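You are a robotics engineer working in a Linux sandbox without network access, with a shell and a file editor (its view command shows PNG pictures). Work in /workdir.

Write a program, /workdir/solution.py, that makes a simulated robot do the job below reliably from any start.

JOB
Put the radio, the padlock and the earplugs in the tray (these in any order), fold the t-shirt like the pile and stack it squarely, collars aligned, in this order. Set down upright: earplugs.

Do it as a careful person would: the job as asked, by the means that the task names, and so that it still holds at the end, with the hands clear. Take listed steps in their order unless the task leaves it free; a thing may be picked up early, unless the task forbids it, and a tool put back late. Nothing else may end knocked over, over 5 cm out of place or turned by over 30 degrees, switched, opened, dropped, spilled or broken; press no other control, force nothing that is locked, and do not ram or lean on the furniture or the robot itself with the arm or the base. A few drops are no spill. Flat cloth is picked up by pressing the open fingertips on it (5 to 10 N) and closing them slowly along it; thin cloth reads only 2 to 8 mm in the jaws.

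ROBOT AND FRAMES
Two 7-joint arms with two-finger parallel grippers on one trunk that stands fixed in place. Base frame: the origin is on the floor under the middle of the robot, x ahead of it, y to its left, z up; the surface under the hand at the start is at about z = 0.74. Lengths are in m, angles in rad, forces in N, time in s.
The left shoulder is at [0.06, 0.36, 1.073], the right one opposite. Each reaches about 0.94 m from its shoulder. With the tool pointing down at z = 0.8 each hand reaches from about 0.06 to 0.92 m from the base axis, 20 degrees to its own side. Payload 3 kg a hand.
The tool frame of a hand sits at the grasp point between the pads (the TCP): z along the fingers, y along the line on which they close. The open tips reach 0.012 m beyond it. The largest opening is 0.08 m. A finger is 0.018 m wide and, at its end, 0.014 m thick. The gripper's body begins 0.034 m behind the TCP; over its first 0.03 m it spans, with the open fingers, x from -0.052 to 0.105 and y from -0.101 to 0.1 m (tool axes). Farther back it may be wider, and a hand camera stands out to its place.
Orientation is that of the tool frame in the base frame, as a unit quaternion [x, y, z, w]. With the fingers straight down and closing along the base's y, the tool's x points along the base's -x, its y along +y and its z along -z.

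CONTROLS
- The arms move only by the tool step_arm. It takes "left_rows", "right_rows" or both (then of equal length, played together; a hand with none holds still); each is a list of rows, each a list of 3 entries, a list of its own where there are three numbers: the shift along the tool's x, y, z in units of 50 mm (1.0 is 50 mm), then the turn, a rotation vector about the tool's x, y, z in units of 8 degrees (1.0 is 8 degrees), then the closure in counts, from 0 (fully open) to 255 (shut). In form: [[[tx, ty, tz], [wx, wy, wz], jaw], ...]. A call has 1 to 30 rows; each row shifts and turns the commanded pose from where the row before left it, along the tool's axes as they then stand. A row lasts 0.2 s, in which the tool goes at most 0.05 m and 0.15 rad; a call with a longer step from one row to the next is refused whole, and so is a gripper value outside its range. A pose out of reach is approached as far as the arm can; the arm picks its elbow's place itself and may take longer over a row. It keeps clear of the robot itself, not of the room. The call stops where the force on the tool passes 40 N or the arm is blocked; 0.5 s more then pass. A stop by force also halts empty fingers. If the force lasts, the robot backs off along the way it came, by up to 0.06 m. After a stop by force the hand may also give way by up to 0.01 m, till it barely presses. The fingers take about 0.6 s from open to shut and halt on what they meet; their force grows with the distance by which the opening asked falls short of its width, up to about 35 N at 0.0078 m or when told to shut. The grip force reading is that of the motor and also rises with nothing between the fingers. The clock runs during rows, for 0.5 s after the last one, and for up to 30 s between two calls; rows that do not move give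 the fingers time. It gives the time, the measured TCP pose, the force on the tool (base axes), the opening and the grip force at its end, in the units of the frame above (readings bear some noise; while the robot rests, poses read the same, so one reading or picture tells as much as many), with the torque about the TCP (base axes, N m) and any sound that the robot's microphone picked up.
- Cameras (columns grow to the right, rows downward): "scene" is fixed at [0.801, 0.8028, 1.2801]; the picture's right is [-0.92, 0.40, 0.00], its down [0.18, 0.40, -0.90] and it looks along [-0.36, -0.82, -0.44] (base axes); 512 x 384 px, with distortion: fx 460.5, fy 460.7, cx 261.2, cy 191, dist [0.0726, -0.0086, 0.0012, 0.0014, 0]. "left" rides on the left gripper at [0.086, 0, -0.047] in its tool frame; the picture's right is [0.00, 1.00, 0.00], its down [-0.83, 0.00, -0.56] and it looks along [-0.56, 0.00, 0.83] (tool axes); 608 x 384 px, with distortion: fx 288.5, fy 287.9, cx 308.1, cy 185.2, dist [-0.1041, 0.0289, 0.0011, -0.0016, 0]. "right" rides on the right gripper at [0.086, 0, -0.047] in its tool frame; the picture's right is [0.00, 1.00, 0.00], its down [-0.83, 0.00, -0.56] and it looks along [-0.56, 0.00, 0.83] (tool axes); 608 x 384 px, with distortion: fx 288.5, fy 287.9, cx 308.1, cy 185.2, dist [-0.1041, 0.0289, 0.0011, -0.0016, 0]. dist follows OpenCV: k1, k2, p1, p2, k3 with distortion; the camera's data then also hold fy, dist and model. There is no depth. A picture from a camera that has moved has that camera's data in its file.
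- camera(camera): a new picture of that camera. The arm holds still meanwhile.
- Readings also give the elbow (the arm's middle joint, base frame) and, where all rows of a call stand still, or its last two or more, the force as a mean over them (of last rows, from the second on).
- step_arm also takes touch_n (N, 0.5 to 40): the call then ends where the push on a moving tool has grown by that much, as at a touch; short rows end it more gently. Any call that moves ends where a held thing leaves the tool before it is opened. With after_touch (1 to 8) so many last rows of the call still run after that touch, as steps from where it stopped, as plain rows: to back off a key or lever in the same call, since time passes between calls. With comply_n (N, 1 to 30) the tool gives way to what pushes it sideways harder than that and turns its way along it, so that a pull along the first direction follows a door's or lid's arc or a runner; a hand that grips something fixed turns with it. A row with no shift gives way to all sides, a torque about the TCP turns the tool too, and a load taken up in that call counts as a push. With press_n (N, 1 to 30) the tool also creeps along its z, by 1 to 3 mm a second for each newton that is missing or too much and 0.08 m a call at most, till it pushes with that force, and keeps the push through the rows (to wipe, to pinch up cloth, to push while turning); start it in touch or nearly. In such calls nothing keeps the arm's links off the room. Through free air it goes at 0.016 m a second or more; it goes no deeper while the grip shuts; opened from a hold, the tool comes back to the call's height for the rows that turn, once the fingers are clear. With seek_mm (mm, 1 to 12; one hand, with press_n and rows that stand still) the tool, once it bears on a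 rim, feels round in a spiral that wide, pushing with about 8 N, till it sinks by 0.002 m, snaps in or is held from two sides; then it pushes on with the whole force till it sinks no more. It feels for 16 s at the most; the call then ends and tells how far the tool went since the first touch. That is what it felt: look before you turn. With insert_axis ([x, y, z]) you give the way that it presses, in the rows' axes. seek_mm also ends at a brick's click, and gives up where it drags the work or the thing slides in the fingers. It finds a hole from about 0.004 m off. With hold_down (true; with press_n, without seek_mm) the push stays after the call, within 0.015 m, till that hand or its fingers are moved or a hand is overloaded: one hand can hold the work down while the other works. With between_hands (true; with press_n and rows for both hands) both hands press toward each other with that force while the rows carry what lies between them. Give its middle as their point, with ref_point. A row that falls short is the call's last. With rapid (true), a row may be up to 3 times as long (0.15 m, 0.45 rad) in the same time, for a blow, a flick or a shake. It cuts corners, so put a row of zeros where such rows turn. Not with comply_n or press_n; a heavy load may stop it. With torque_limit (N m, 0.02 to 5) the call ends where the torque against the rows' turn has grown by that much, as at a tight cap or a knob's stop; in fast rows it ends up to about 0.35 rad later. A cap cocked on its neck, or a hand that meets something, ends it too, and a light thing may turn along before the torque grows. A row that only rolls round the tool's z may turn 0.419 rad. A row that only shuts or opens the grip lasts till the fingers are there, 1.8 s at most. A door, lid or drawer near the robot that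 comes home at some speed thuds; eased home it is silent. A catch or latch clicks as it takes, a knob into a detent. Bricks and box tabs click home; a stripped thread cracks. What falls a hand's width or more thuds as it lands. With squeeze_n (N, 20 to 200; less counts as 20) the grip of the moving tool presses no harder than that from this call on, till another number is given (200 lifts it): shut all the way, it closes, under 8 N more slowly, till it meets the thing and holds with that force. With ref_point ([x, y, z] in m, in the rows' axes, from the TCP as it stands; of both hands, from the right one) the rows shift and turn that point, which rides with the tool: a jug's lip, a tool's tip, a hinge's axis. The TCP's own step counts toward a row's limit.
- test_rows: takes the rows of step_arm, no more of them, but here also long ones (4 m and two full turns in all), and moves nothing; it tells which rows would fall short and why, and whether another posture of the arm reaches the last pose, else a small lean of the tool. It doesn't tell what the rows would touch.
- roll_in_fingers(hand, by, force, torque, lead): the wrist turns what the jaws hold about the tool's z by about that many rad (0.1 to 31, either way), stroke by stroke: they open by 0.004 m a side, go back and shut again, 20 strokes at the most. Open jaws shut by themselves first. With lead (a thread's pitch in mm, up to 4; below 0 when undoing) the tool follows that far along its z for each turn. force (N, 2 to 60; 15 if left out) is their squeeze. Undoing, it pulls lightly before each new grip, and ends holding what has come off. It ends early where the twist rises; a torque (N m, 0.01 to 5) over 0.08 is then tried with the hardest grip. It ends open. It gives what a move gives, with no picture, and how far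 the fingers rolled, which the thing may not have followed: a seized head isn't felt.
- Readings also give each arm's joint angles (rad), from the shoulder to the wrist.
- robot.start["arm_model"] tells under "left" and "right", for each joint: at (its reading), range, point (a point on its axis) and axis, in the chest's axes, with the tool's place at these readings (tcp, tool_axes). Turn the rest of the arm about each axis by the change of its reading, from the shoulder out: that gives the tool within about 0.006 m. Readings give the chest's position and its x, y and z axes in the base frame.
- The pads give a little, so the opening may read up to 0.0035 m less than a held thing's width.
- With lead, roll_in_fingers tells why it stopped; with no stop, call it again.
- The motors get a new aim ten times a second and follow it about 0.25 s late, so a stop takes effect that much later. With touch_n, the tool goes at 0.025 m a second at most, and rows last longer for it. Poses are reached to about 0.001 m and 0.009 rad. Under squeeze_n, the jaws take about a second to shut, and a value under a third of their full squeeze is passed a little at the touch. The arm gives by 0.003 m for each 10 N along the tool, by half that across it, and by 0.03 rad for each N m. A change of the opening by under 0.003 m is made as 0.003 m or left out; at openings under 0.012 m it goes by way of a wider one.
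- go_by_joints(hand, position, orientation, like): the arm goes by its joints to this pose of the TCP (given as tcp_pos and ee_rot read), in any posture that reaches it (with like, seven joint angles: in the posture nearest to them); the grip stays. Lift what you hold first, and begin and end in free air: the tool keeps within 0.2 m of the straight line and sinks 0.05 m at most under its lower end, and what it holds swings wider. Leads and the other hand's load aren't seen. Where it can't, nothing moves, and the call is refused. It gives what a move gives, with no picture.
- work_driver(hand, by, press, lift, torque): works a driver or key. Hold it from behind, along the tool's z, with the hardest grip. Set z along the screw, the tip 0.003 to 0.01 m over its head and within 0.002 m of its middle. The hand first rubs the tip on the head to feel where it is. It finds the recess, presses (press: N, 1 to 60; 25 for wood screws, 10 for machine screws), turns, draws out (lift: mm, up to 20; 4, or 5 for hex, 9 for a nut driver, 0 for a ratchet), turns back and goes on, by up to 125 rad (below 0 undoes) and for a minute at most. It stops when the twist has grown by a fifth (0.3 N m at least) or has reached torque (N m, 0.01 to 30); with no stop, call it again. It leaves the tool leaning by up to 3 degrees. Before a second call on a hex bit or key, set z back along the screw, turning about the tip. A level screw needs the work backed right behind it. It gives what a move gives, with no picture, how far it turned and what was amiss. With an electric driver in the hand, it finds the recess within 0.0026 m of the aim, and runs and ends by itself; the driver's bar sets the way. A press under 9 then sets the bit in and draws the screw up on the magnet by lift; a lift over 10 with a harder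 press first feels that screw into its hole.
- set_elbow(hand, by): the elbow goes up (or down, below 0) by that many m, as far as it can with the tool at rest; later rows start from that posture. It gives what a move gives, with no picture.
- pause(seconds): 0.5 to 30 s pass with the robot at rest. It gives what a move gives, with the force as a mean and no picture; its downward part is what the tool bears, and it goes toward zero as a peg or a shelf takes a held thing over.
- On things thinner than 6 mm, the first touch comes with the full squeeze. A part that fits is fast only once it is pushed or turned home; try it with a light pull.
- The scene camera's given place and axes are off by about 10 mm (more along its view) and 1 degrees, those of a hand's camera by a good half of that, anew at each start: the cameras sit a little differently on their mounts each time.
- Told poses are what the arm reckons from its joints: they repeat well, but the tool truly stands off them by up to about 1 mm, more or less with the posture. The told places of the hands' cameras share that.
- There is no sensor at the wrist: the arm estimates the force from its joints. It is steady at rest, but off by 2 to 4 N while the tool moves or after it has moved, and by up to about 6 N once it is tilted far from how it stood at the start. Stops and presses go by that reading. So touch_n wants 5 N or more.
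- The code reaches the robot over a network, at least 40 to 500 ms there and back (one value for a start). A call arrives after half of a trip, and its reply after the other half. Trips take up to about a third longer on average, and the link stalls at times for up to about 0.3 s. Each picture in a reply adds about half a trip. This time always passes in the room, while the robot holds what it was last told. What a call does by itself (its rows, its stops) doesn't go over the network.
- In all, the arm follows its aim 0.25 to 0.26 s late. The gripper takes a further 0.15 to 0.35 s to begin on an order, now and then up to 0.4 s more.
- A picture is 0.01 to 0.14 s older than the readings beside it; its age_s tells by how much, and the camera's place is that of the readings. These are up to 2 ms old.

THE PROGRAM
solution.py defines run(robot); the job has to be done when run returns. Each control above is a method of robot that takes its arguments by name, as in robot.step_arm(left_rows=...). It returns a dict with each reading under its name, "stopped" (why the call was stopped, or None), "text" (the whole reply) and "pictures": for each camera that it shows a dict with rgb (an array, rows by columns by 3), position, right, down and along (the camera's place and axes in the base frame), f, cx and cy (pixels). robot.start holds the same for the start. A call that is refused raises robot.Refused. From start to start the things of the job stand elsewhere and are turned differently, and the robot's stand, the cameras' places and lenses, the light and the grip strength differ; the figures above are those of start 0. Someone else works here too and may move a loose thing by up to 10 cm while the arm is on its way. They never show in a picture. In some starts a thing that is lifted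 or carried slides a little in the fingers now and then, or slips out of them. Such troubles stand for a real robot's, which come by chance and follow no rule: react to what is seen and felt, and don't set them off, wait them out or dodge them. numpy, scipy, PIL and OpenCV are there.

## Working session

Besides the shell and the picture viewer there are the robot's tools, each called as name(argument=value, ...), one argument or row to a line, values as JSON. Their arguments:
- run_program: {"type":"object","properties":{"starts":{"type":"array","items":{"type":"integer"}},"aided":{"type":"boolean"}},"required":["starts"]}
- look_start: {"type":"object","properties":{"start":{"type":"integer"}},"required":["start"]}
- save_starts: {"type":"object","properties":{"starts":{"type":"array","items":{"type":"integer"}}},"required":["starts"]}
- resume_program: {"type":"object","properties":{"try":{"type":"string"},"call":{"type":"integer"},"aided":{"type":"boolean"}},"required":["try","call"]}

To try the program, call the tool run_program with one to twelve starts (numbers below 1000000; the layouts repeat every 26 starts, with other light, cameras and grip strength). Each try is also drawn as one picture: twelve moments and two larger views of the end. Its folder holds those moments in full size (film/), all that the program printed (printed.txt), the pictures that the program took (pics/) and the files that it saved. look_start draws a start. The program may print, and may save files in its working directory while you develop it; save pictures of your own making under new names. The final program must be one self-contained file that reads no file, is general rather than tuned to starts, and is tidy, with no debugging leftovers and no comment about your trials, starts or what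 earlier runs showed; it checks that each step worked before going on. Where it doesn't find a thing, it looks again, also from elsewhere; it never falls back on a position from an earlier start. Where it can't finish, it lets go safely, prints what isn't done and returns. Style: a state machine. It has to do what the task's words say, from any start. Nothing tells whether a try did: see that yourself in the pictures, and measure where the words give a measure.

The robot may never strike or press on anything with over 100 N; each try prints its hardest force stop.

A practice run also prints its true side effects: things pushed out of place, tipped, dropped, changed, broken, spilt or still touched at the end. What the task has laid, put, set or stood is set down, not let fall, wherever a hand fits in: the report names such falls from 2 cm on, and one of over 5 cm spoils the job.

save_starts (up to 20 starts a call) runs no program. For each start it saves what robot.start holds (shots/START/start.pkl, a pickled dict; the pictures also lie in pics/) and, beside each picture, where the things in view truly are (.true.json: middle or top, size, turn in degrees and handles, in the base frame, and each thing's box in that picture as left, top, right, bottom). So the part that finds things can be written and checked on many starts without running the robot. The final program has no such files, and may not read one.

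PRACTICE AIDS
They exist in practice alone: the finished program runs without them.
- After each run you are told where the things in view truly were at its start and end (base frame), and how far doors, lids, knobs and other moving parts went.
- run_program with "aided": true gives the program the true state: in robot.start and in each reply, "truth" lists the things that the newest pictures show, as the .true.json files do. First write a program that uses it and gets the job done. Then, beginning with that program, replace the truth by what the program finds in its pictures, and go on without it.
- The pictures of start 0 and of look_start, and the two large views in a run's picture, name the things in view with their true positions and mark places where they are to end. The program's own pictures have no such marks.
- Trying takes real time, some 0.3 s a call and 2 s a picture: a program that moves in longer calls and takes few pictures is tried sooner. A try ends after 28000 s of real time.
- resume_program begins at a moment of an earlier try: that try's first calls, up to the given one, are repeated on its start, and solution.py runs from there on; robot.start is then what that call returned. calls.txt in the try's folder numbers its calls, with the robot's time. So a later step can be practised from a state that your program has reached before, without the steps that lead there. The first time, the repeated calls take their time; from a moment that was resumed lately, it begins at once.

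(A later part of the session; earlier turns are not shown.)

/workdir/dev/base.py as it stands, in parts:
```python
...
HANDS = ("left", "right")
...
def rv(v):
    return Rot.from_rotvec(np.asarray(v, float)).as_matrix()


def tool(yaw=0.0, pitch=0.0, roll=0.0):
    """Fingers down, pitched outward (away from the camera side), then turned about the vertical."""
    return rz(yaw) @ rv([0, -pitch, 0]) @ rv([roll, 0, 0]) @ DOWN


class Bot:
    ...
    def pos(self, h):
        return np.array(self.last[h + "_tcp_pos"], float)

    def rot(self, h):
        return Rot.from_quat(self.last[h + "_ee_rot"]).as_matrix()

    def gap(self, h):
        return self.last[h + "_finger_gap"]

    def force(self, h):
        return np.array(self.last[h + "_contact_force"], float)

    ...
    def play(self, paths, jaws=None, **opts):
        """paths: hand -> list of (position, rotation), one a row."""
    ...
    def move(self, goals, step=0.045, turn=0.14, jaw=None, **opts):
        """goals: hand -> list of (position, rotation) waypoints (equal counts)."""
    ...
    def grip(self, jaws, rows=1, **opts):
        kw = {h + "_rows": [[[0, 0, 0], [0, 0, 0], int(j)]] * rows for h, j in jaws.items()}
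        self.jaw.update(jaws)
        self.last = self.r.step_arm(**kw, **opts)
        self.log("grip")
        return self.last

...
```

View /workdir/tmp/a.png

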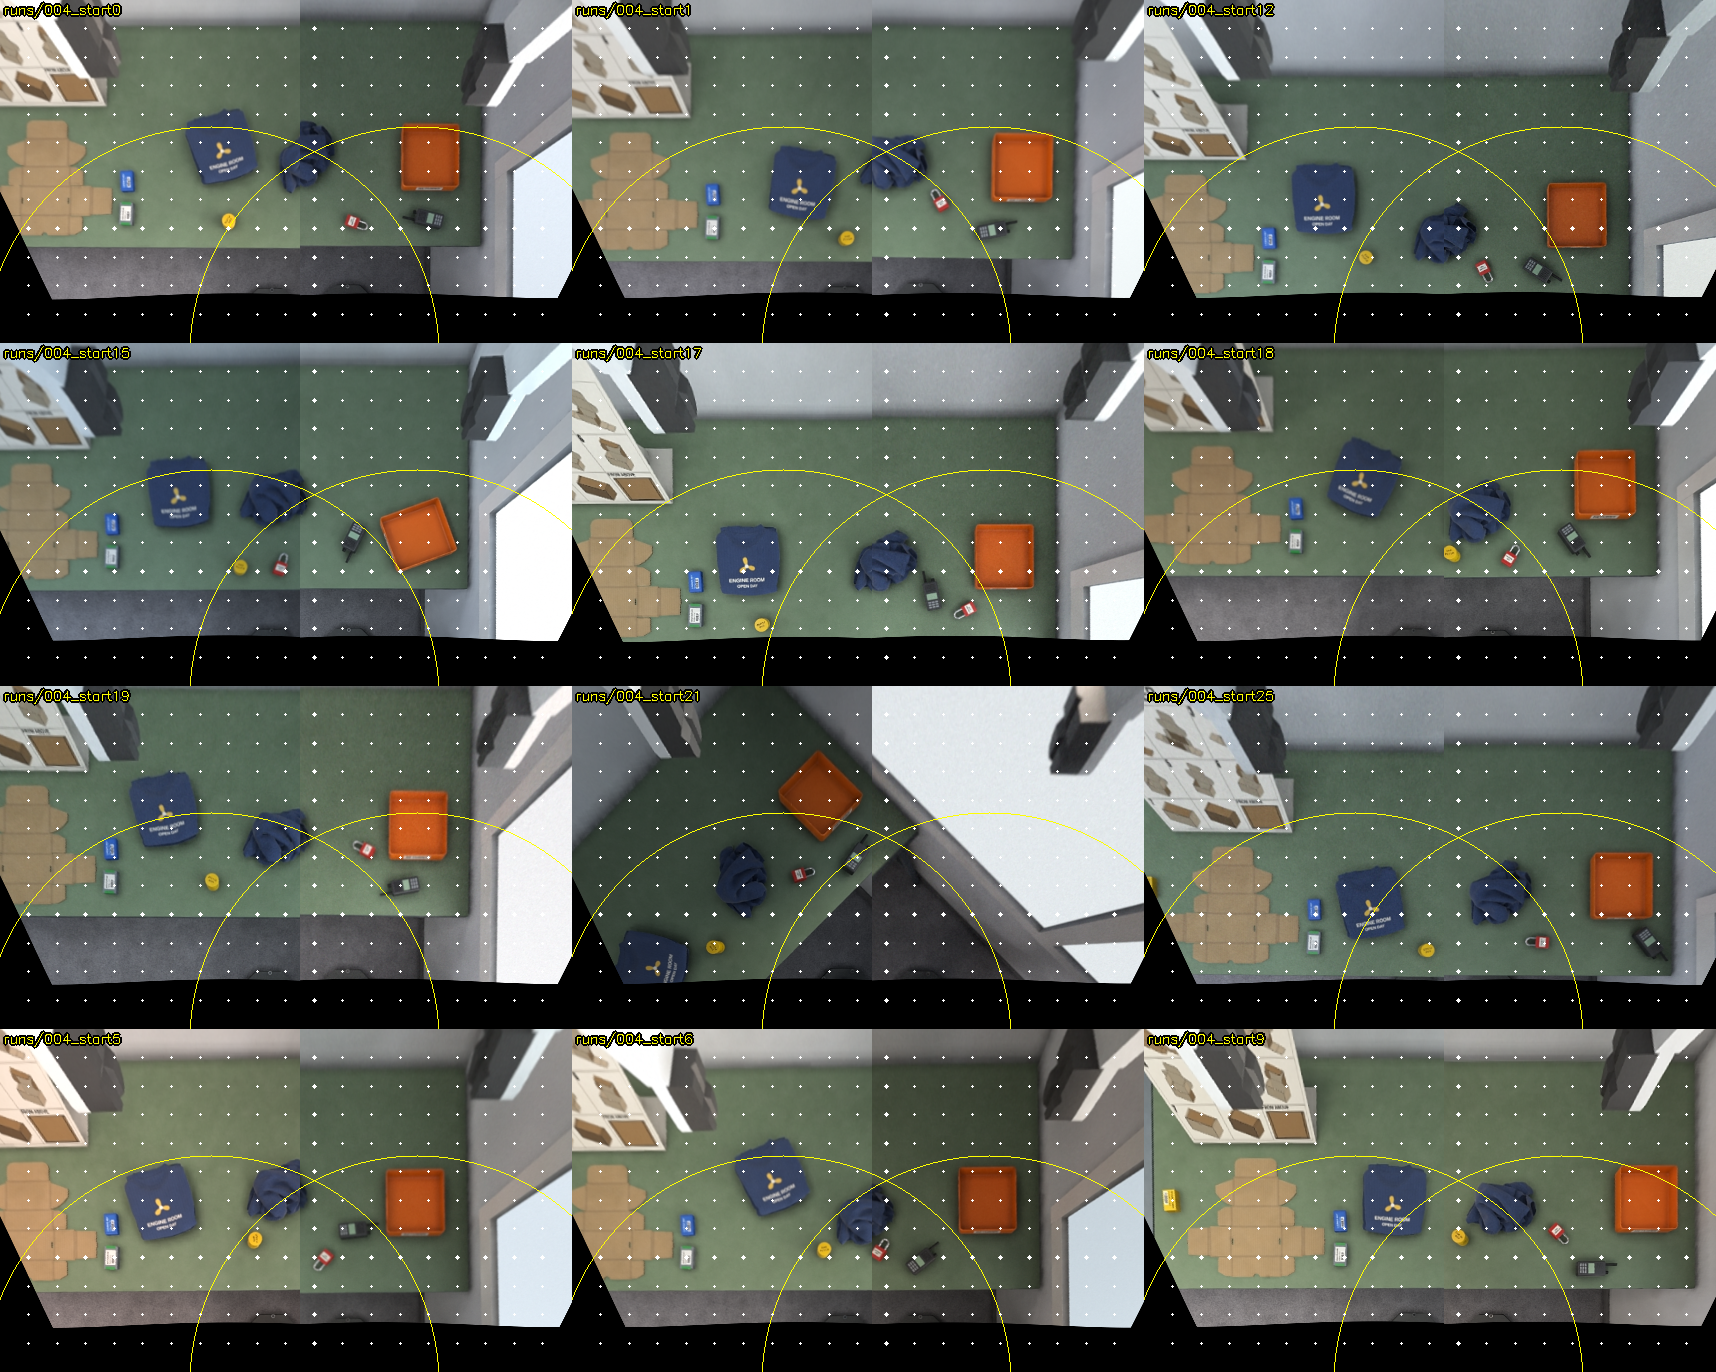

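```bash
cd /workdir; cat > tmp/ik.py <<'E'
import pickle,glob
exec(open('dev/base.py').read())
class Kin:
    def __init__(s,m,ch):
        s.at=np.array(m['at']);s.pt=np.array(m['point'])+ch;a=np.array(m['axis']);s.ax=a/np.linalg.norm(a,axis=1)[:,None]
        s.tcp=np.array(m['tcp'])+ch;s.R0=np.array(m['tool_axes']).T;s.rng=np.array(m['range'])
    def fk(s,q):
        R=np.eye(3);t=np.zeros(3);P=[];A=[]
        for i in range(7):
            p=R@s.pt[i]+t;a=R@s.ax[i];P.append(p);A.append(a)
            Q=rv(a*(q[i]-s.at[i]));R=Q@R;t=Q@(t-p)+p
        return R@s.tcp+t,R@s.R0,np.array(P),np.array(A)
    def ik(s,q,p,R,W=np.ones(7),it=10):
        q=q.copy()
        for _ in range(it):
            x,S,P,A=s.fk(q)
            e=np.r_[p-x,Rot.from_matrix(R@S.T).as_rotvec()]
            J=np.r_[np.cross(A,x-P).T,A.T]
            q+=W*(J.T@np.linalg.solve((J*W)@J.T+1e-5*np.eye(6),e))
        return q
np.set_printoptions(precision=3,suppress=True,linewidth=150)
for n in (0,9,25):
    st=pickle.load(open(f'shots/{n}/start.pkl','rb'));out,T=pickle.load(open(f'runs/004_start{n}/survey.pkl','rb'))
    seq=[st]+[o[2] for o in out[::2]]
    for h in HANDS:
        k=Kin(st['arm_model'][h],np.array(st['chest position']))
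        for a,b in zip(seq,seq[1:]):
            q=np.array(a[h+'_joint angles']);p0=np.array(a[h+'_tcp_pos']);p1=np.array(b[h+'_tcp_pos'])
            R0=Rot.from_quat(a[h+'_ee_rot']).as_matrix();R1=Rot.from_quat(b[h+'_ee_rot']).as_matrix();w=Rot.from_matrix(R0.T@R1).as_rotvec()
            for t in np.linspace(0,1,20): q=k.ik(q,p0+(p1-p0)*t,R0@rv(w*t),it=3)
            print(n,h,q,np.array(b[h+'_joint angles']),k.fk(q)[2][3],np.array(b[h+'_elbow']))
k=Kin(st['arm_model']['right'],np.array(st['chest position']))
print(k.fk(np.array([0.25, -0.826, -0.379, 2.599, 0.134, 1.059, -0.712])))
print(k.fk(np.zeros(7)))
k=Kin(st['arm_model']['left'],np.array(st['chest position']))
print(k.fk(np.zeros(7)))
E
python3 tmp/ik.py
```

```text
0 left [ 0.318 -0.339 -0.133  1.728 -0.016  1.895  0.191] [ 0.295 -0.339 -0.115  1.728 -0.01   1.895  0.185] [0.037 0.379 1.398] [0.036 0.377 1.398]
0 left [ 0.308 -0.027 -0.383  1.967 -0.114  1.231 -1.237] [ 0.291 -0.026 -0.367  1.967 -0.115  1.232 -1.237] [0.134 0.369 1.391] [0.134 0.369 1.391]
0 left [ 0.464  0.024 -0.209  1.909  0.113  1.226  1.423] [ 0.428  0.023 -0.171  1.909  0.113  1.225  1.424] [0.147 0.336 1.387] [0.146 0.336 1.387]
0 right [ 0.125 -0.282  0.153  1.673  0.087  1.891  0.292] [ 0.124 -0.283  0.154  1.674  0.087  1.89   0.291] [ 0.049 -0.349  1.399] [ 0.049 -0.349  1.399]
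0 right [ 0.098  0.047  0.341  1.887 -0.019  1.214  1.641] [ 0.101  0.047  0.339  1.887 -0.017  1.213  1.641] [ 0.149 -0.323  1.385] [ 0.149 -0.323  1.385]
0 right [ 0.006 -0.093  0.176  2.051  0.022  1.177 -1.022] [ 0.019 -0.093  0.164  2.051  0.019  1.178 -1.021] [ 0.112 -0.345  1.395] [ 0.112 -0.346  1.395]
9 left [ 0.452 -0.347 -0.234  1.729 -0.043  1.893  0.224] [ 0.415 -0.344 -0.208  1.728 -0.035  1.894  0.213] [0.039 0.391 1.397] [0.039 0.388 1.398]
9 left [ 0.435 -0.035 -0.51   1.972 -0.124  1.235 -1.228] [ 0.457 -0.035 -0.531  1.972 -0.126  1.236 -1.229] [0.132 0.371 1.391] [0.132 0.371 1.391]
9 left [ 0.625  0.024 -0.37   1.912  0.113  1.222  1.418] [ 0.578  0.023 -0.321  1.913  0.113  1.22   1.419] [0.146 0.335 1.387] [0.146 0.335 1.387]
9 right [ 0.163 -0.286  0.121  1.683  0.079  1.883  0.292] [ 0.154 -0.286  0.131  1.681  0.08   1.885  0.291] [ 0.048 -0.352  1.399] [ 0.048 -0.351  1.399]
9 right [ 0.125  0.046  0.312  1.886 -0.013  1.215  1.642] [ 0.126  0.047  0.311  1.885 -0.012  1.215  1.642] [ 0.149 -0.323  1.385] [ 0.15  -0.323  1.385]
9 right [ 0.027 -0.085  0.155  2.04   0.018  1.188 -1.024] [ 0.04  -0.086  0.143  2.04   0.016  1.189 -1.021] [ 0.114 -0.346  1.395] [ 0.114 -0.346  1.395]
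25 left [ 0.285 -0.329 -0.111  1.719 -0.005  1.901  0.177] [ 0.271 -0.33  -0.099  1.719 -0.002  1.901  0.175] [0.039 0.376 1.399] [0.039 0.374 1.399]
25 left [ 0.282 -0.037 -0.357  1.976 -0.123  1.227 -1.228] [ 0.265 -0.038 -0.34   1.976 -0.122  1.225 -1.229] [0.131 0.37  1.392] [0.13  0.369 1.392]
25 left [ 0.432  0.025 -0.18   1.91   0.116  1.224  1.418] [ 0.401  0.023 -0.148  1.911  0.115  1.222  1.417] [0.147 0.336 1.387] [0.147 0.337 1.387]
25 right [ 0.321 -0.277 -0.003  1.671  0.052  1.891  0.335] [ 0.297 -0.279  0.016  1.672  0.056  1.89   0.33 ] [ 0.053 -0.362  1.4  ] [ 0.052 -0.361  1.4  ]
25 right [ 0.267  0.046  0.169  1.89  -0.01   1.205  1.636] [ 0.258  0.045  0.178  1.892 -0.012  1.203  1.637] [ 0.149 -0.321  1.385] [ 0.148 -0.321  1.385]
25 right [ 0.162 -0.088  0.026  2.045 -0.001  1.182 -1.019] [ 0.162 -0.089  0.026  2.046  0.     1.183 -1.019] [ 0.113 -0.349  1.395] [ 0.113 -0.349  1.395]
(array([ 0.427, -0.373,  1.171]), array([[-0.756, -0.594,  0.276],
       [-0.487,  0.792,  0.368],
       [-0.437,  0.144, -0.888]]), array([[ 0.06 , -0.36 ,  1.073],
       [ 0.06 , -0.36 ,  1.073],
       [-0.165, -0.418,  1.287],
       [-0.107, -0.434,  1.344],
       [ 0.285, -0.437,  1.333],
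       [ 0.285, -0.437,  1.333],
       [ 0.399, -0.41 ,  1.259]]), array([[ 0.   ,  0.   ,  1.   ],
       [-0.247,  0.969,  0.   ],
       [-0.712, -0.182,  0.678],
       [ 0.013,  0.962,  0.272],
       [ 0.972,  0.051, -0.228],
       [ 0.044,  0.918,  0.395],
       [ 0.276,  0.368, -0.888]]))
(array([-0.028, -0.36 ,  1.98 ]), array([[ 1.,  0.,  0.],
       [-0.,  1.,  0.],
       [-0., -0.,  1.]]), array([[ 0.06 , -0.36 ,  1.073],
       [ 0.06 , -0.36 ,  1.073],
       [ 0.06 , -0.36 ,  1.389],
       [ 0.142, -0.36 ,  1.389],
       [ 0.06 , -0.36 ,  1.773],
       [ 0.06 , -0.36 ,  1.773],
       [-0.028, -0.36 ,  1.88 ]]), array([[ 0.,  0.,  1.],
       [ 0.,  1.,  0.],
       [ 0., -0.,  1.],
       [ 0.,  1., -0.],
       [-0.,  0.,  1.],
       [ 0.,  1., -0.],
       [ 0.,  0.,  1.]]))
(array([-0.028,  0.36 ,  1.98 ]), array([[ 1.,  0., -0.],
       [-0.,  1., -0.],
       [ 0.,  0.,  1.]]), array([[ 0.06 ,  0.36 ,  1.073],
       [ 0.06 ,  0.36 ,  1.073],
       [ 0.06 ,  0.36 ,  1.389],
       [ 0.142,  0.36 ,  1.389],
       [ 0.06 ,  0.36 ,  1.773],
       [ 0.06 ,  0.36 ,  1.773],
       [-0.028,  0.36 ,  1.88 ]]), array([[ 0.,  0., -1.],
       [ 0.,  1.,  0.],
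       [ 0.,  0., -1.],
       [-0.,  1.,  0.],
       [ 0., -0., -1.],
       [ 0.,  1., -0.],
       [ 0.,  0., -1.]]))
```

```bash
cd /workdir; cat > dev/aid.py <<'E'
import pickle, sys, io
LOG = open("log.txt", "w")
_print = print
def print(*a, **k):
    k.pop("flush", None); _print(*a, file=LOG, flush=True)
Z0 = 0.74
SHOTS = []
def wrap(a, period=2*math.pi):
    return (a + period/2) % period - period/2
class Aid(Bot):
    def __init__(self, robot):
        super().__init__(robot)
        self.T = {}
        self.upd(robot.start)
    def upd(self, res):
        for t in res.get("truth") or []:
            if t["name"] == "folded blue t-shirt" and t["centre"][2] < 0.76 and t["name"] in self.T: continue
            self.T[t["name"]] = t
    def log(self, tag):
        self.upd(self.last)
        s = self.last
        print(f"[{s['clock']:.1f}|{time.time()-self.t0:.0f}s] {tag} {(s['stopped'] or '')[:90]}", *[
            f"{h[0]}:{np.round(self.pos(h),3)} g{self.gap(h)*1000:.1f} F{np.round(self.force(h),0)}" for h in HANDS])
    def look(self, cam, tag=""):
        res = self.r.camera(camera=cam); self.upd(res)
        SHOTS.append((tag, cam, res["pictures"][cam], res.get("truth")))
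        pickle.dump(SHOTS, open("shots.pkl", "wb"))
        return res["pictures"][cam]
    def sh(self, tag=""):
        t = self.T["blue t-shirt"]
        print("   SHIRT", tag, t["own_corners"], "neck", t["neck"], "open", t["lies_open"], "top", t["top_z"], "corners", t["corners"])
        return np.array(t["own_corners"] + [t["neck"]])
    def carry(self, h, name, to, yaw_to=None):
        t = self.T[name]; c = np.array(t["centre"]); yaw = math.radians(t["yaw"])
        ax = np.array([-math.sin(yaw), math.cos(yaw), 0])
        if name != "earplugs":
            c = c - ax * (0.02 if name == "radio" else 0.018)
            ya = wrap(yaw - math.pi/2, math.pi)
        else:
            ya = math.pi/2 if h == "right" else -math.pi/2
        z = Z0 + (0.03 if name == "earplugs" else 0.016)
        self.move({h: ([c[0], c[1], 0.93], tool(ya))}, jaw={h: 0})
        self.look(h, name)
        self.move({h: ([c[0], c[1], z], None)}, step=0.03)
        self.grip({h: 255})
        yt = ya if yaw_to is None else yaw_to
        self.move({h: [([c[0], c[1], 0.87], None), ([to[0], to[1], 0.87], tool(yt)), ([to[0], to[1], z + to[2] + 0.001], None)]}, step=0.04)
        self.grip({h: int(255*(1 - (self.gap(h)+0.015)/0.08))}, rows=3)
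        self.move({h: ([to[0], to[1], 0.93], None)})
    def clear(self):
        self.move({"left": ([0.45, 0.30, 1.3], tool(0, -0.15)), "right": ([0.45, -0.22, 1.3], tool(0, -0.15))})
        self.look("left", "survey"); self.look("right", "survey")
        tr = np.array(self.T["tray"]["centre"])
        self.tray = tr; self.edge = tr[0] - 0.3
        self.carry("right", "radio", [tr[0]-0.02, tr[1]-0.02, 0.004], 0)
        self.carry("right", "padlock", [tr[0]-0.03, tr[1]+0.06, 0.004], 0)
        e = self.T["earplugs"]["centre"]
        if math.hypot(e[0]-0.06, e[1]+0.36) > 0.78:
            self.move({"right": ([0.45, -0.3, 1.1], tool(0))})
            self.carry("left", "earplugs", [self.edge+0.05, 0.0, 0])
            self.move({"left": ([0.45, 0.35, 1.1], tool(0))})
            self.look("right")
        self.carry("right", "earplugs", [tr[0]+0.06, tr[1]+0.05, 0.004], 0)
        self.move({"right": ([0.45, -0.28, 1.1], tool(0)), "left": ([0.45, 0.3, 1.1], tool(0))})
    def pinch(self, pts, opening=0.04, press=6):
        """pts: hand -> (xy, rotation)"""
        j = int(255*(1-opening/0.08))
        self.move({h: [([p[0], p[1], max(0.86, min(self.pos(h)[2], 0.9))], R), ([p[0], p[1], 0.78], R), ([p[0], p[1], 0.757], R)] for h, (p, R) in pts.items()}, jaw={h: j for h in pts})
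        self.grip({h: j for h in pts}, rows=3, press_n=press)
        self.grip({h: 255 for h in pts}, rows=5, press_n=press)
    def shake(self, hands, vec, n=3, k=1):
        vec = np.array(vec, float)
        paths = {}
        for h in hands:
            p, R = self.pos(h), self.rot(h)
            seq = []
            for i in range(n):
                seq += [(p + vec*(a+1)/k, R) for a in range(k)] + [(p + vec*(k-1-a)/k, R) for a in range(k)]
            paths[h] = seq
        self.play(paths, rapid=True); self.log("shake")
E
cat > dev/e3.py <<'E'
def inward(p, c, d):
    p = np.array(p)[:2]; v = np.array(c)[:2] - p
    return p + v/np.linalg.norm(v)*d, math.atan2(v[1], v[0])
def views(b, tag):
    for c in ("scene", "left", "right"): b.look(c, tag)
    return b.sh(tag)
def top(b, y0, tag):
    b.move({"left": ([b.edge+0.22, y0+0.2, 1.25], tool(0, -0.3)), "right": ([b.edge+0.22, y0-0.2, 1.25], tool(0, -0.3))}, jaw={"left": 0, "right": 0})
    return views(b, tag)
def run(robot):
    b = Aid(robot)
    c = np.array(b.T["blue t-shirt"]["centre"])
    V = int(np.argmin([np.linalg.norm(c[:2]-k) for k in ([.484,.048],[.528,.002],[.569,-.146],[.594,.023],[.658,.071],[.688,.041])]))
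    print("variant", V)
    b.clear()
    y0 = b.tray[1] + 0.41
    if V == 0:
        for yaw in (0, -1.5, 1.5):
            b.move({"left": ([c[0]-0.03*math.cos(yaw), c[1]-0.03*math.sin(yaw), 0.93], tool(yaw))}); b.look("left", "heap")
    t = b.T["blue t-shirt"]; K = b.sh("heap"); c = np.array(t["centre"])
    tip, yaw = inward(t["corners"][0], c, 0.012)
    b.pinch({"left": (tip, tool(yaw))})
    YL, YR = -math.pi/2, math.pi/2
    if V in (0, 1, 2):
        # other sleeve straight from the heap
        b.move({"left": ([tip[0]-0.03, tip[1]+0.14, 0.84], tool(YL))})
        K = b.sh("pulled")
        q, yaw = inward(K[2], c, -0.004)
        b.move({"right": ([q[0], q[1], 0.92], tool(yaw))}); b.look("right", "sleeve2")
        b.pinch({"right": (q, tool(yaw))}, opening=0.03)
        x = b.edge + 0.25
        b.move({"left": ([x, y0+0.2, 1.38], tool(YL)), "right": ([x, y0-0.2, 1.38], tool(YR))})
        views(b, "up")
        b.move({"left": ([x, y0+0.36, 1.38], None), "right": ([x, y0-0.36, 1.38], None)}, touch_n=5, step=0.02)
        w = (b.pos("left")[1]-b.pos("right")[1])/2 - 0.008
        b.move({"left": ([x, y0+w, 1.38], None), "right": ([x, y0-w, 1.38], None)})
        views(b, "taut")
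        b.shake(HANDS, [0.14, 0, 0] if V != 1 else [0, 0, -0.14], n=3)
        views(b, "shaken")
        def both(x, z): return {"left": ([x, y0+w, z], None), "right": ([x, y0-w, z], None)}
        def way(pts): return {h: [both(*p)[h] for p in pts] for h in HANDS}
        if V == 0:
            b.move(way([(0.78, 1.33), (0.76, 1.15), (0.45, 0.86), (b.edge+0.03, 0.775)]))
        elif V == 1:
            b.move(way([(0.30, 1.33), (0.30, 1.15), (0.6, 0.86), (0.76, 0.775)]))
        else:
            b.move(way([(0.45, 1.30)]))
            b.move(way([(0.80, 1.25), (0.72, 1.0), (0.5, 0.85)]), rapid=True, step=0.145)
            b.move(way([(b.edge+0.04, 0.775)]))
        b.grip({"left": 100, "right": 100}, rows=3)
        b.move({h: (b.pos(h)+[0, 0, 0.1], None) for h in HANDS})
        top(b, y0, "flat")
    else:
        x = b.edge + 0.25
        b.move({"left": ([x, y0+0.1, 1.55], tool(YL, 0)), "right": ([0.4, y0-0.3, 1.1], tool(0.8, 0.5))})
        views(b, "hang")
        b.shake(["left"], [0, 0, -0.14] if V != 4 else [0.14, 0, 0], n=3)
        b.grip({"left": 255}, rows=3)
        K = views(b, "shaken")
        low = int(np.argmin(K[:4, 2])); L = 1.55 - K[low, 2]
        print("low", low, L)
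        b.move({"left": [([x, y0-0.1, Z0+L+0.02], None), ([x, y0-0.06, Z0+L-0.06], None), ([x, y0+0.25, Z0+L-0.2], None)], "right": [([x-0.1, y0-0.38, 1.05], tool(0.8, 0))]*3})
        K = views(b, "trail")
        q = K[low][:2] + [0, 0.012]
        b.pinch({"right": (q, tool(YR))}, opening=0.04)
        b.move({"left": ([x, y0+0.27, 1.25], tool(YL)), "right": ([x, y0-0.27, 1.25], tool(YR))})
        b.move({"left": ([x, y0+0.42, 1.25], None), "right": ([x, y0-0.36, 1.25], None)}, touch_n=5, step=0.02)
        pl, pr = b.pos("left")[1]-0.008, b.pos("right")[1]+0.008
        def both(x, z): return {"left": ([x, pl, z], None), "right": ([x, pr, z], None)}
        def way(pts): return {h: [both(*p)[h] for p in pts] for h in HANDS}
        views(b, "taut")
        b.shake(HANDS, [0.14, 0, 0], n=2)
        views(b, "shaken2")
        b.move(way([(0.78, 1.2), (0.76, 1.0), (0.55, 0.84), (b.edge+0.06, 0.82)]))
        b.grip({"left": 100, "right": 100}, rows=3)
        b.move({h: (b.pos(h)+[0, 0, 0.1], None) for h in HANDS})
        top(b, y0, "diag")
E
cat dev/base.py dev/cam.py dev/aid.py dev/e3.py > solution.py; python3 -m py_compile solution.py
```

```text
(no output)
```

run_program(
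  starts=[12,17,25,3,16,22],
  aided=true,
)

```text
start 12: the program ran to its end; ended at 117 s after 60 calls; force stops 2, the hardest at 40 N; side effects: none; picture: runs/005_start12/film.png
truly, at the start (base frame, m): radio middle [0.348, -0.288, 0.755], turned 147.0 degrees; shirt tray top [0.54, -0.4, 0.744], turned -90.0 degrees; padlock middle [0.351, -0.09, 0.75], turned 116.0 degrees; earplugs middle [0.404, 0.324, 0.762], turned -136.0 degrees; blue t-shirt middle [0.484, 0.048, 0.77], its own corners (two of the hem, then the upper outer ends) [[0.407, 0.071, 0.742], [0.472, 0.02, 0.744], [0.47, -0.037, 0.741], [0.432, 0.139, 0.741]], the middle of its top edge [0.583, 0.02, 0.749], 18% lying open; tray middle [0.54, -0.4, 0.76], turned -90.0 degrees; folded blue t-shirt middle [0.601, 0.466, 0.771], turned -88.0 degrees; folded blue t-shirt middle [0.61, 0.471, 0.75], turned -90.0 degrees
truly, at the end (base frame, m): radio middle [0.503, -0.414, 0.771], turned 90.0 degrees; shirt tray top [0.541, -0.39, 0.744], turned -90.0 degrees; padlock middle [0.493, -0.338, 0.754], turned 90.0 degrees; earplugs middle [0.6, -0.351, 0.766], turned 134.0 degrees; blue t-shirt middle [0.708, -0.063, 0.755], its own corners (two of the hem, then the upper outer ends) [[0.635, 0.157, 0.742], [0.639, -0.134, 0.742], [0.745, -0.339, 0.741], [0.752, 0.143, 0.761]], the middle of its top edge [0.708, -0.103, 0.741], 40% lying open
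truly, parts that move: brown mailer right inner wall turns from 90 (shut) to 0 (open) degrees: -0 at the start, -0 to -0 on the way, -0 at the end

start 17: the program ran to its end; ended at 111 s after 64 calls; force stops 1, the hardest at 40 N; side effects: none; picture: runs/005_start17/film.png
truly, at the start (base frame, m): radio middle [0.432, -0.154, 0.755], turned -79.0 degrees; shirt tray top [0.54, -0.4, 0.744], turned -90.0 degrees; padlock middle [0.358, -0.267, 0.75], turned 28.0 degrees; earplugs middle [0.323, 0.426, 0.762], turned 114.0 degrees; blue t-shirt middle [0.528, 0.002, 0.77], its own corners (two of the hem, then the upper outer ends) [[0.451, 0.023, 0.742], [0.517, -0.027, 0.744], [0.515, -0.084, 0.741], [0.474, 0.092, 0.741]], the middle of its top edge [0.627, -0.024, 0.749], 18% lying open; tray middle [0.54, -0.4, 0.76], turned -90.0 degrees; folded blue t-shirt middle [0.539, 0.471, 0.771], turned -88.0 degrees
truly, at the end (base frame, m): radio middle [0.539, -0.413, 0.759], turned -90.0 degrees; shirt tray top [0.541, -0.39, 0.744], turned -90.0 degrees; padlock middle [0.493, -0.336, 0.754], turned 90.0 degrees; earplugs middle [0.323, 0.426, 0.762], turned 114.0 degrees; blue t-shirt middle [0.455, 0.135, 0.762], its own corners (two of the hem, then the upper outer ends) [[0.467, 0.276, 0.742], [0.498, -0.024, 0.748], [0.461, -0.109, 0.75], [0.483, 0.354, 0.741]], the middle of its top edge [0.484, 0.093, 0.763], 28% lying open
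truly, parts that move: brown mailer right inner wall turns from 90 (shut) to 0 (open) degrees: -0 at the start, -0 to -0 on the way, -0 at the end; brown mailer right wall top turns from 90 (shut) to 0 (open) degrees: -0 at the start, -0 to -0 on the way, -0 at the end; brown mailer right outer wall turns from 90 (shut) to 0 (open) degrees: -0 at the start, -0 to -0 on the way, -0 at the end

start 25: the program ran to its end; ended at 104 s after 56 calls; force stops 4, the hardest at 40 N; side effects: none; picture: runs/005_start25/film.png
truly, at the start (base frame, m): radio middle [0.39, -0.657, 0.755], turned 128.0 degrees; shirt tray top [0.59, -0.55, 0.744], turned -90.0 degrees; padlock middle [0.405, -0.271, 0.75], turned -4.0 degrees; earplugs middle [0.382, 0.122, 0.762], turned 103.0 degrees; blue t-shirt middle [0.569, -0.146, 0.77], its own corners (two of the hem, then the upper outer ends) [[0.488, -0.14, 0.742], [0.562, -0.177, 0.744], [0.572, -0.233, 0.741], [0.499, -0.068, 0.741]], the middle of its top edge [0.67, -0.153, 0.749], 18% lying open; tray middle [0.59, -0.55, 0.76], turned -90.0 degrees; folded blue t-shirt middle [0.542, 0.312, 0.771], turned -77.0 degrees
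truly, at the end (base frame, m): radio middle [0.39, -0.657, 0.755], turned 128.0 degrees; shirt tray top [0.588, -0.541, 0.744], turned -90.0 degrees; padlock middle [0.573, -0.488, 0.754], turned -87.0 degrees; earplugs middle [0.399, 0.044, 0.762], turned 114.0 degrees; blue t-shirt middle [0.391, -0.111, 0.751], its own corners (two of the hem, then the upper outer ends) [[0.534, 0.076, 0.742], [0.565, -0.241, 0.744], [0.337, -0.374, 0.742], [0.409, 0.094, 0.749]], the middle of its top edge [0.44, -0.148, 0.746], 56% lying open

start 3: the program ran to its end; ended at 135 s after 70 calls; force stops 1, the hardest at 40 N; side effects: none; picture: runs/005_start3/film.png
truly, at the start (base frame, m): radio middle [0.468, -0.342, 0.755], turned 10.0 degrees; shirt tray top [0.64, -0.4, 0.744], turned -90.0 degrees; padlock middle [0.548, -0.109, 0.75], turned 139.0 degrees; earplugs middle [0.391, 0.427, 0.762], turned 59.0 degrees; blue t-shirt middle [0.594, 0.023, 0.77], its own corners (two of the hem, then the upper outer ends) [[0.515, 0.009, 0.742], [0.596, -0.008, 0.744], [0.62, -0.06, 0.741], [0.506, 0.08, 0.741]], the middle of its top edge [0.694, 0.043, 0.749], 17% lying open; folded blue t-shirt middle [0.623, 0.425, 0.771], turned -78.0 degrees; folded blue t-shirt middle [0.633, 0.437, 0.75], turned -80.0 degrees; tray middle [0.64, -0.4, 0.76], turned -90.0 degrees
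truly, at the end (base frame, m): radio middle [0.601, -0.414, 0.772], turned 90.0 degrees; shirt tray top [0.644, -0.392, 0.744], turned -91.0 degrees; padlock middle [0.593, -0.339, 0.754], turned 90.0 degrees; earplugs middle [0.418, 0.359, 0.762], turned 59.0 degrees; blue t-shirt middle [0.621, 0.4, 0.791], its own corners (two of the hem, then the upper outer ends) [[0.69, 0.498, 0.783], [0.636, 0.372, 0.783], [0.639, 0.422, 0.782], [0.445, 0.422, 0.741]], the middle of its top edge [0.658, 0.494, 0.799], 32% lying open
truly, parts that move: brown mailer right inner wall turns from 90 (shut) to 0 (open) degrees: -0 at the start, -0 to -0 on the way, -0 at the end; brown mailer right wall top turns from 90 (shut) to 0 (open) degrees: -0 at the start, -0 to -0 on the way, -0 at the end

start 16: the program ran to its end; ended at 97 s after 60 calls; force stops 1, the hardest at 40 N; side effects: padlock was let fall 3 cm into its place; picture: runs/005_start16/film.png
truly, at the start (base frame, m): radio middle [0.528, -0.133, 0.755], turned 105.0 degrees; shirt tray top [0.64, -0.4, 0.744], turned -90.0 degrees; padlock middle [0.462, -0.437, 0.75], turned -53.0 degrees; earplugs middle [0.489, 0.101, 0.762], turned -145.0 degrees; blue t-shirt middle [0.658, 0.071, 0.77], its own corners (two of the hem, then the upper outer ends) [[0.587, 0.108, 0.742], [0.641, 0.046, 0.744], [0.628, -0.01, 0.741], [0.624, 0.17, 0.741]], the middle of its top edge [0.75, 0.026, 0.749], 18% lying open; tray middle [0.64, -0.4, 0.76], turned -90.0 degrees
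truly, at the end (base frame, m): radio middle [0.529, -0.132, 0.755], turned 107.0 degrees; shirt tray top [0.641, -0.392, 0.744], turned -90.0 degrees; padlock middle [0.63, -0.337, 0.754], turned -90.0 degrees; earplugs middle [0.698, -0.356, 0.766], turned 123.0 degrees; blue t-shirt middle [0.612, 0.406, 0.789], its own corners (two of the hem, then the upper outer ends) [[0.676, 0.345, 0.797], [0.613, 0.419, 0.783], [0.641, 0.425, 0.782], [0.467, 0.425, 0.751]], the middle of its top edge [0.647, 0.327, 0.766], 23% lying open

start 22: the program ran to its end; ended at 118 s after 70 calls; force stops 1, the hardest at 40 N; side effects: none; picture: runs/005_start22/film.png
truly, at the start (base frame, m): radio middle [0.422, -0.382, 0.755], turned -107.0 degrees; shirt tray top [0.64, -0.35, 0.744], turned -90.0 degrees; padlock middle [0.47, -0.137, 0.75], turned 53.0 degrees; earplugs middle [0.512, 0.279, 0.762], turned -117.0 degrees; blue t-shirt middle [0.688, 0.041, 0.77], its own corners (two of the hem, then the upper outer ends) [[0.607, 0.046, 0.742], [0.682, 0.011, 0.744], [0.692, -0.045, 0.741], [0.616, 0.118, 0.741]], the middle of its top edge [0.79, 0.036, 0.749], 18% lying open; tray middle [0.64, -0.35, 0.76], turned -90.0 degrees
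truly, at the end (base frame, m): radio middle [0.64, -0.361, 0.759], turned -91.0 degrees; shirt tray top [0.64, -0.333, 0.744], turned -91.0 degrees; padlock middle [0.592, -0.285, 0.754], turned 91.0 degrees; earplugs middle [0.701, -0.299, 0.766], turned 153.0 degrees; blue t-shirt middle [0.78, 0.46, 0.797], its own corners (two of the hem, then the upper outer ends) [[0.835, 0.514, 0.742], [0.632, 0.525, 0.787], [0.627, 0.472, 0.784], [0.862, 0.529, 0.759]], the middle of its top edge [0.768, 0.409, 0.788], 18% lying open
```

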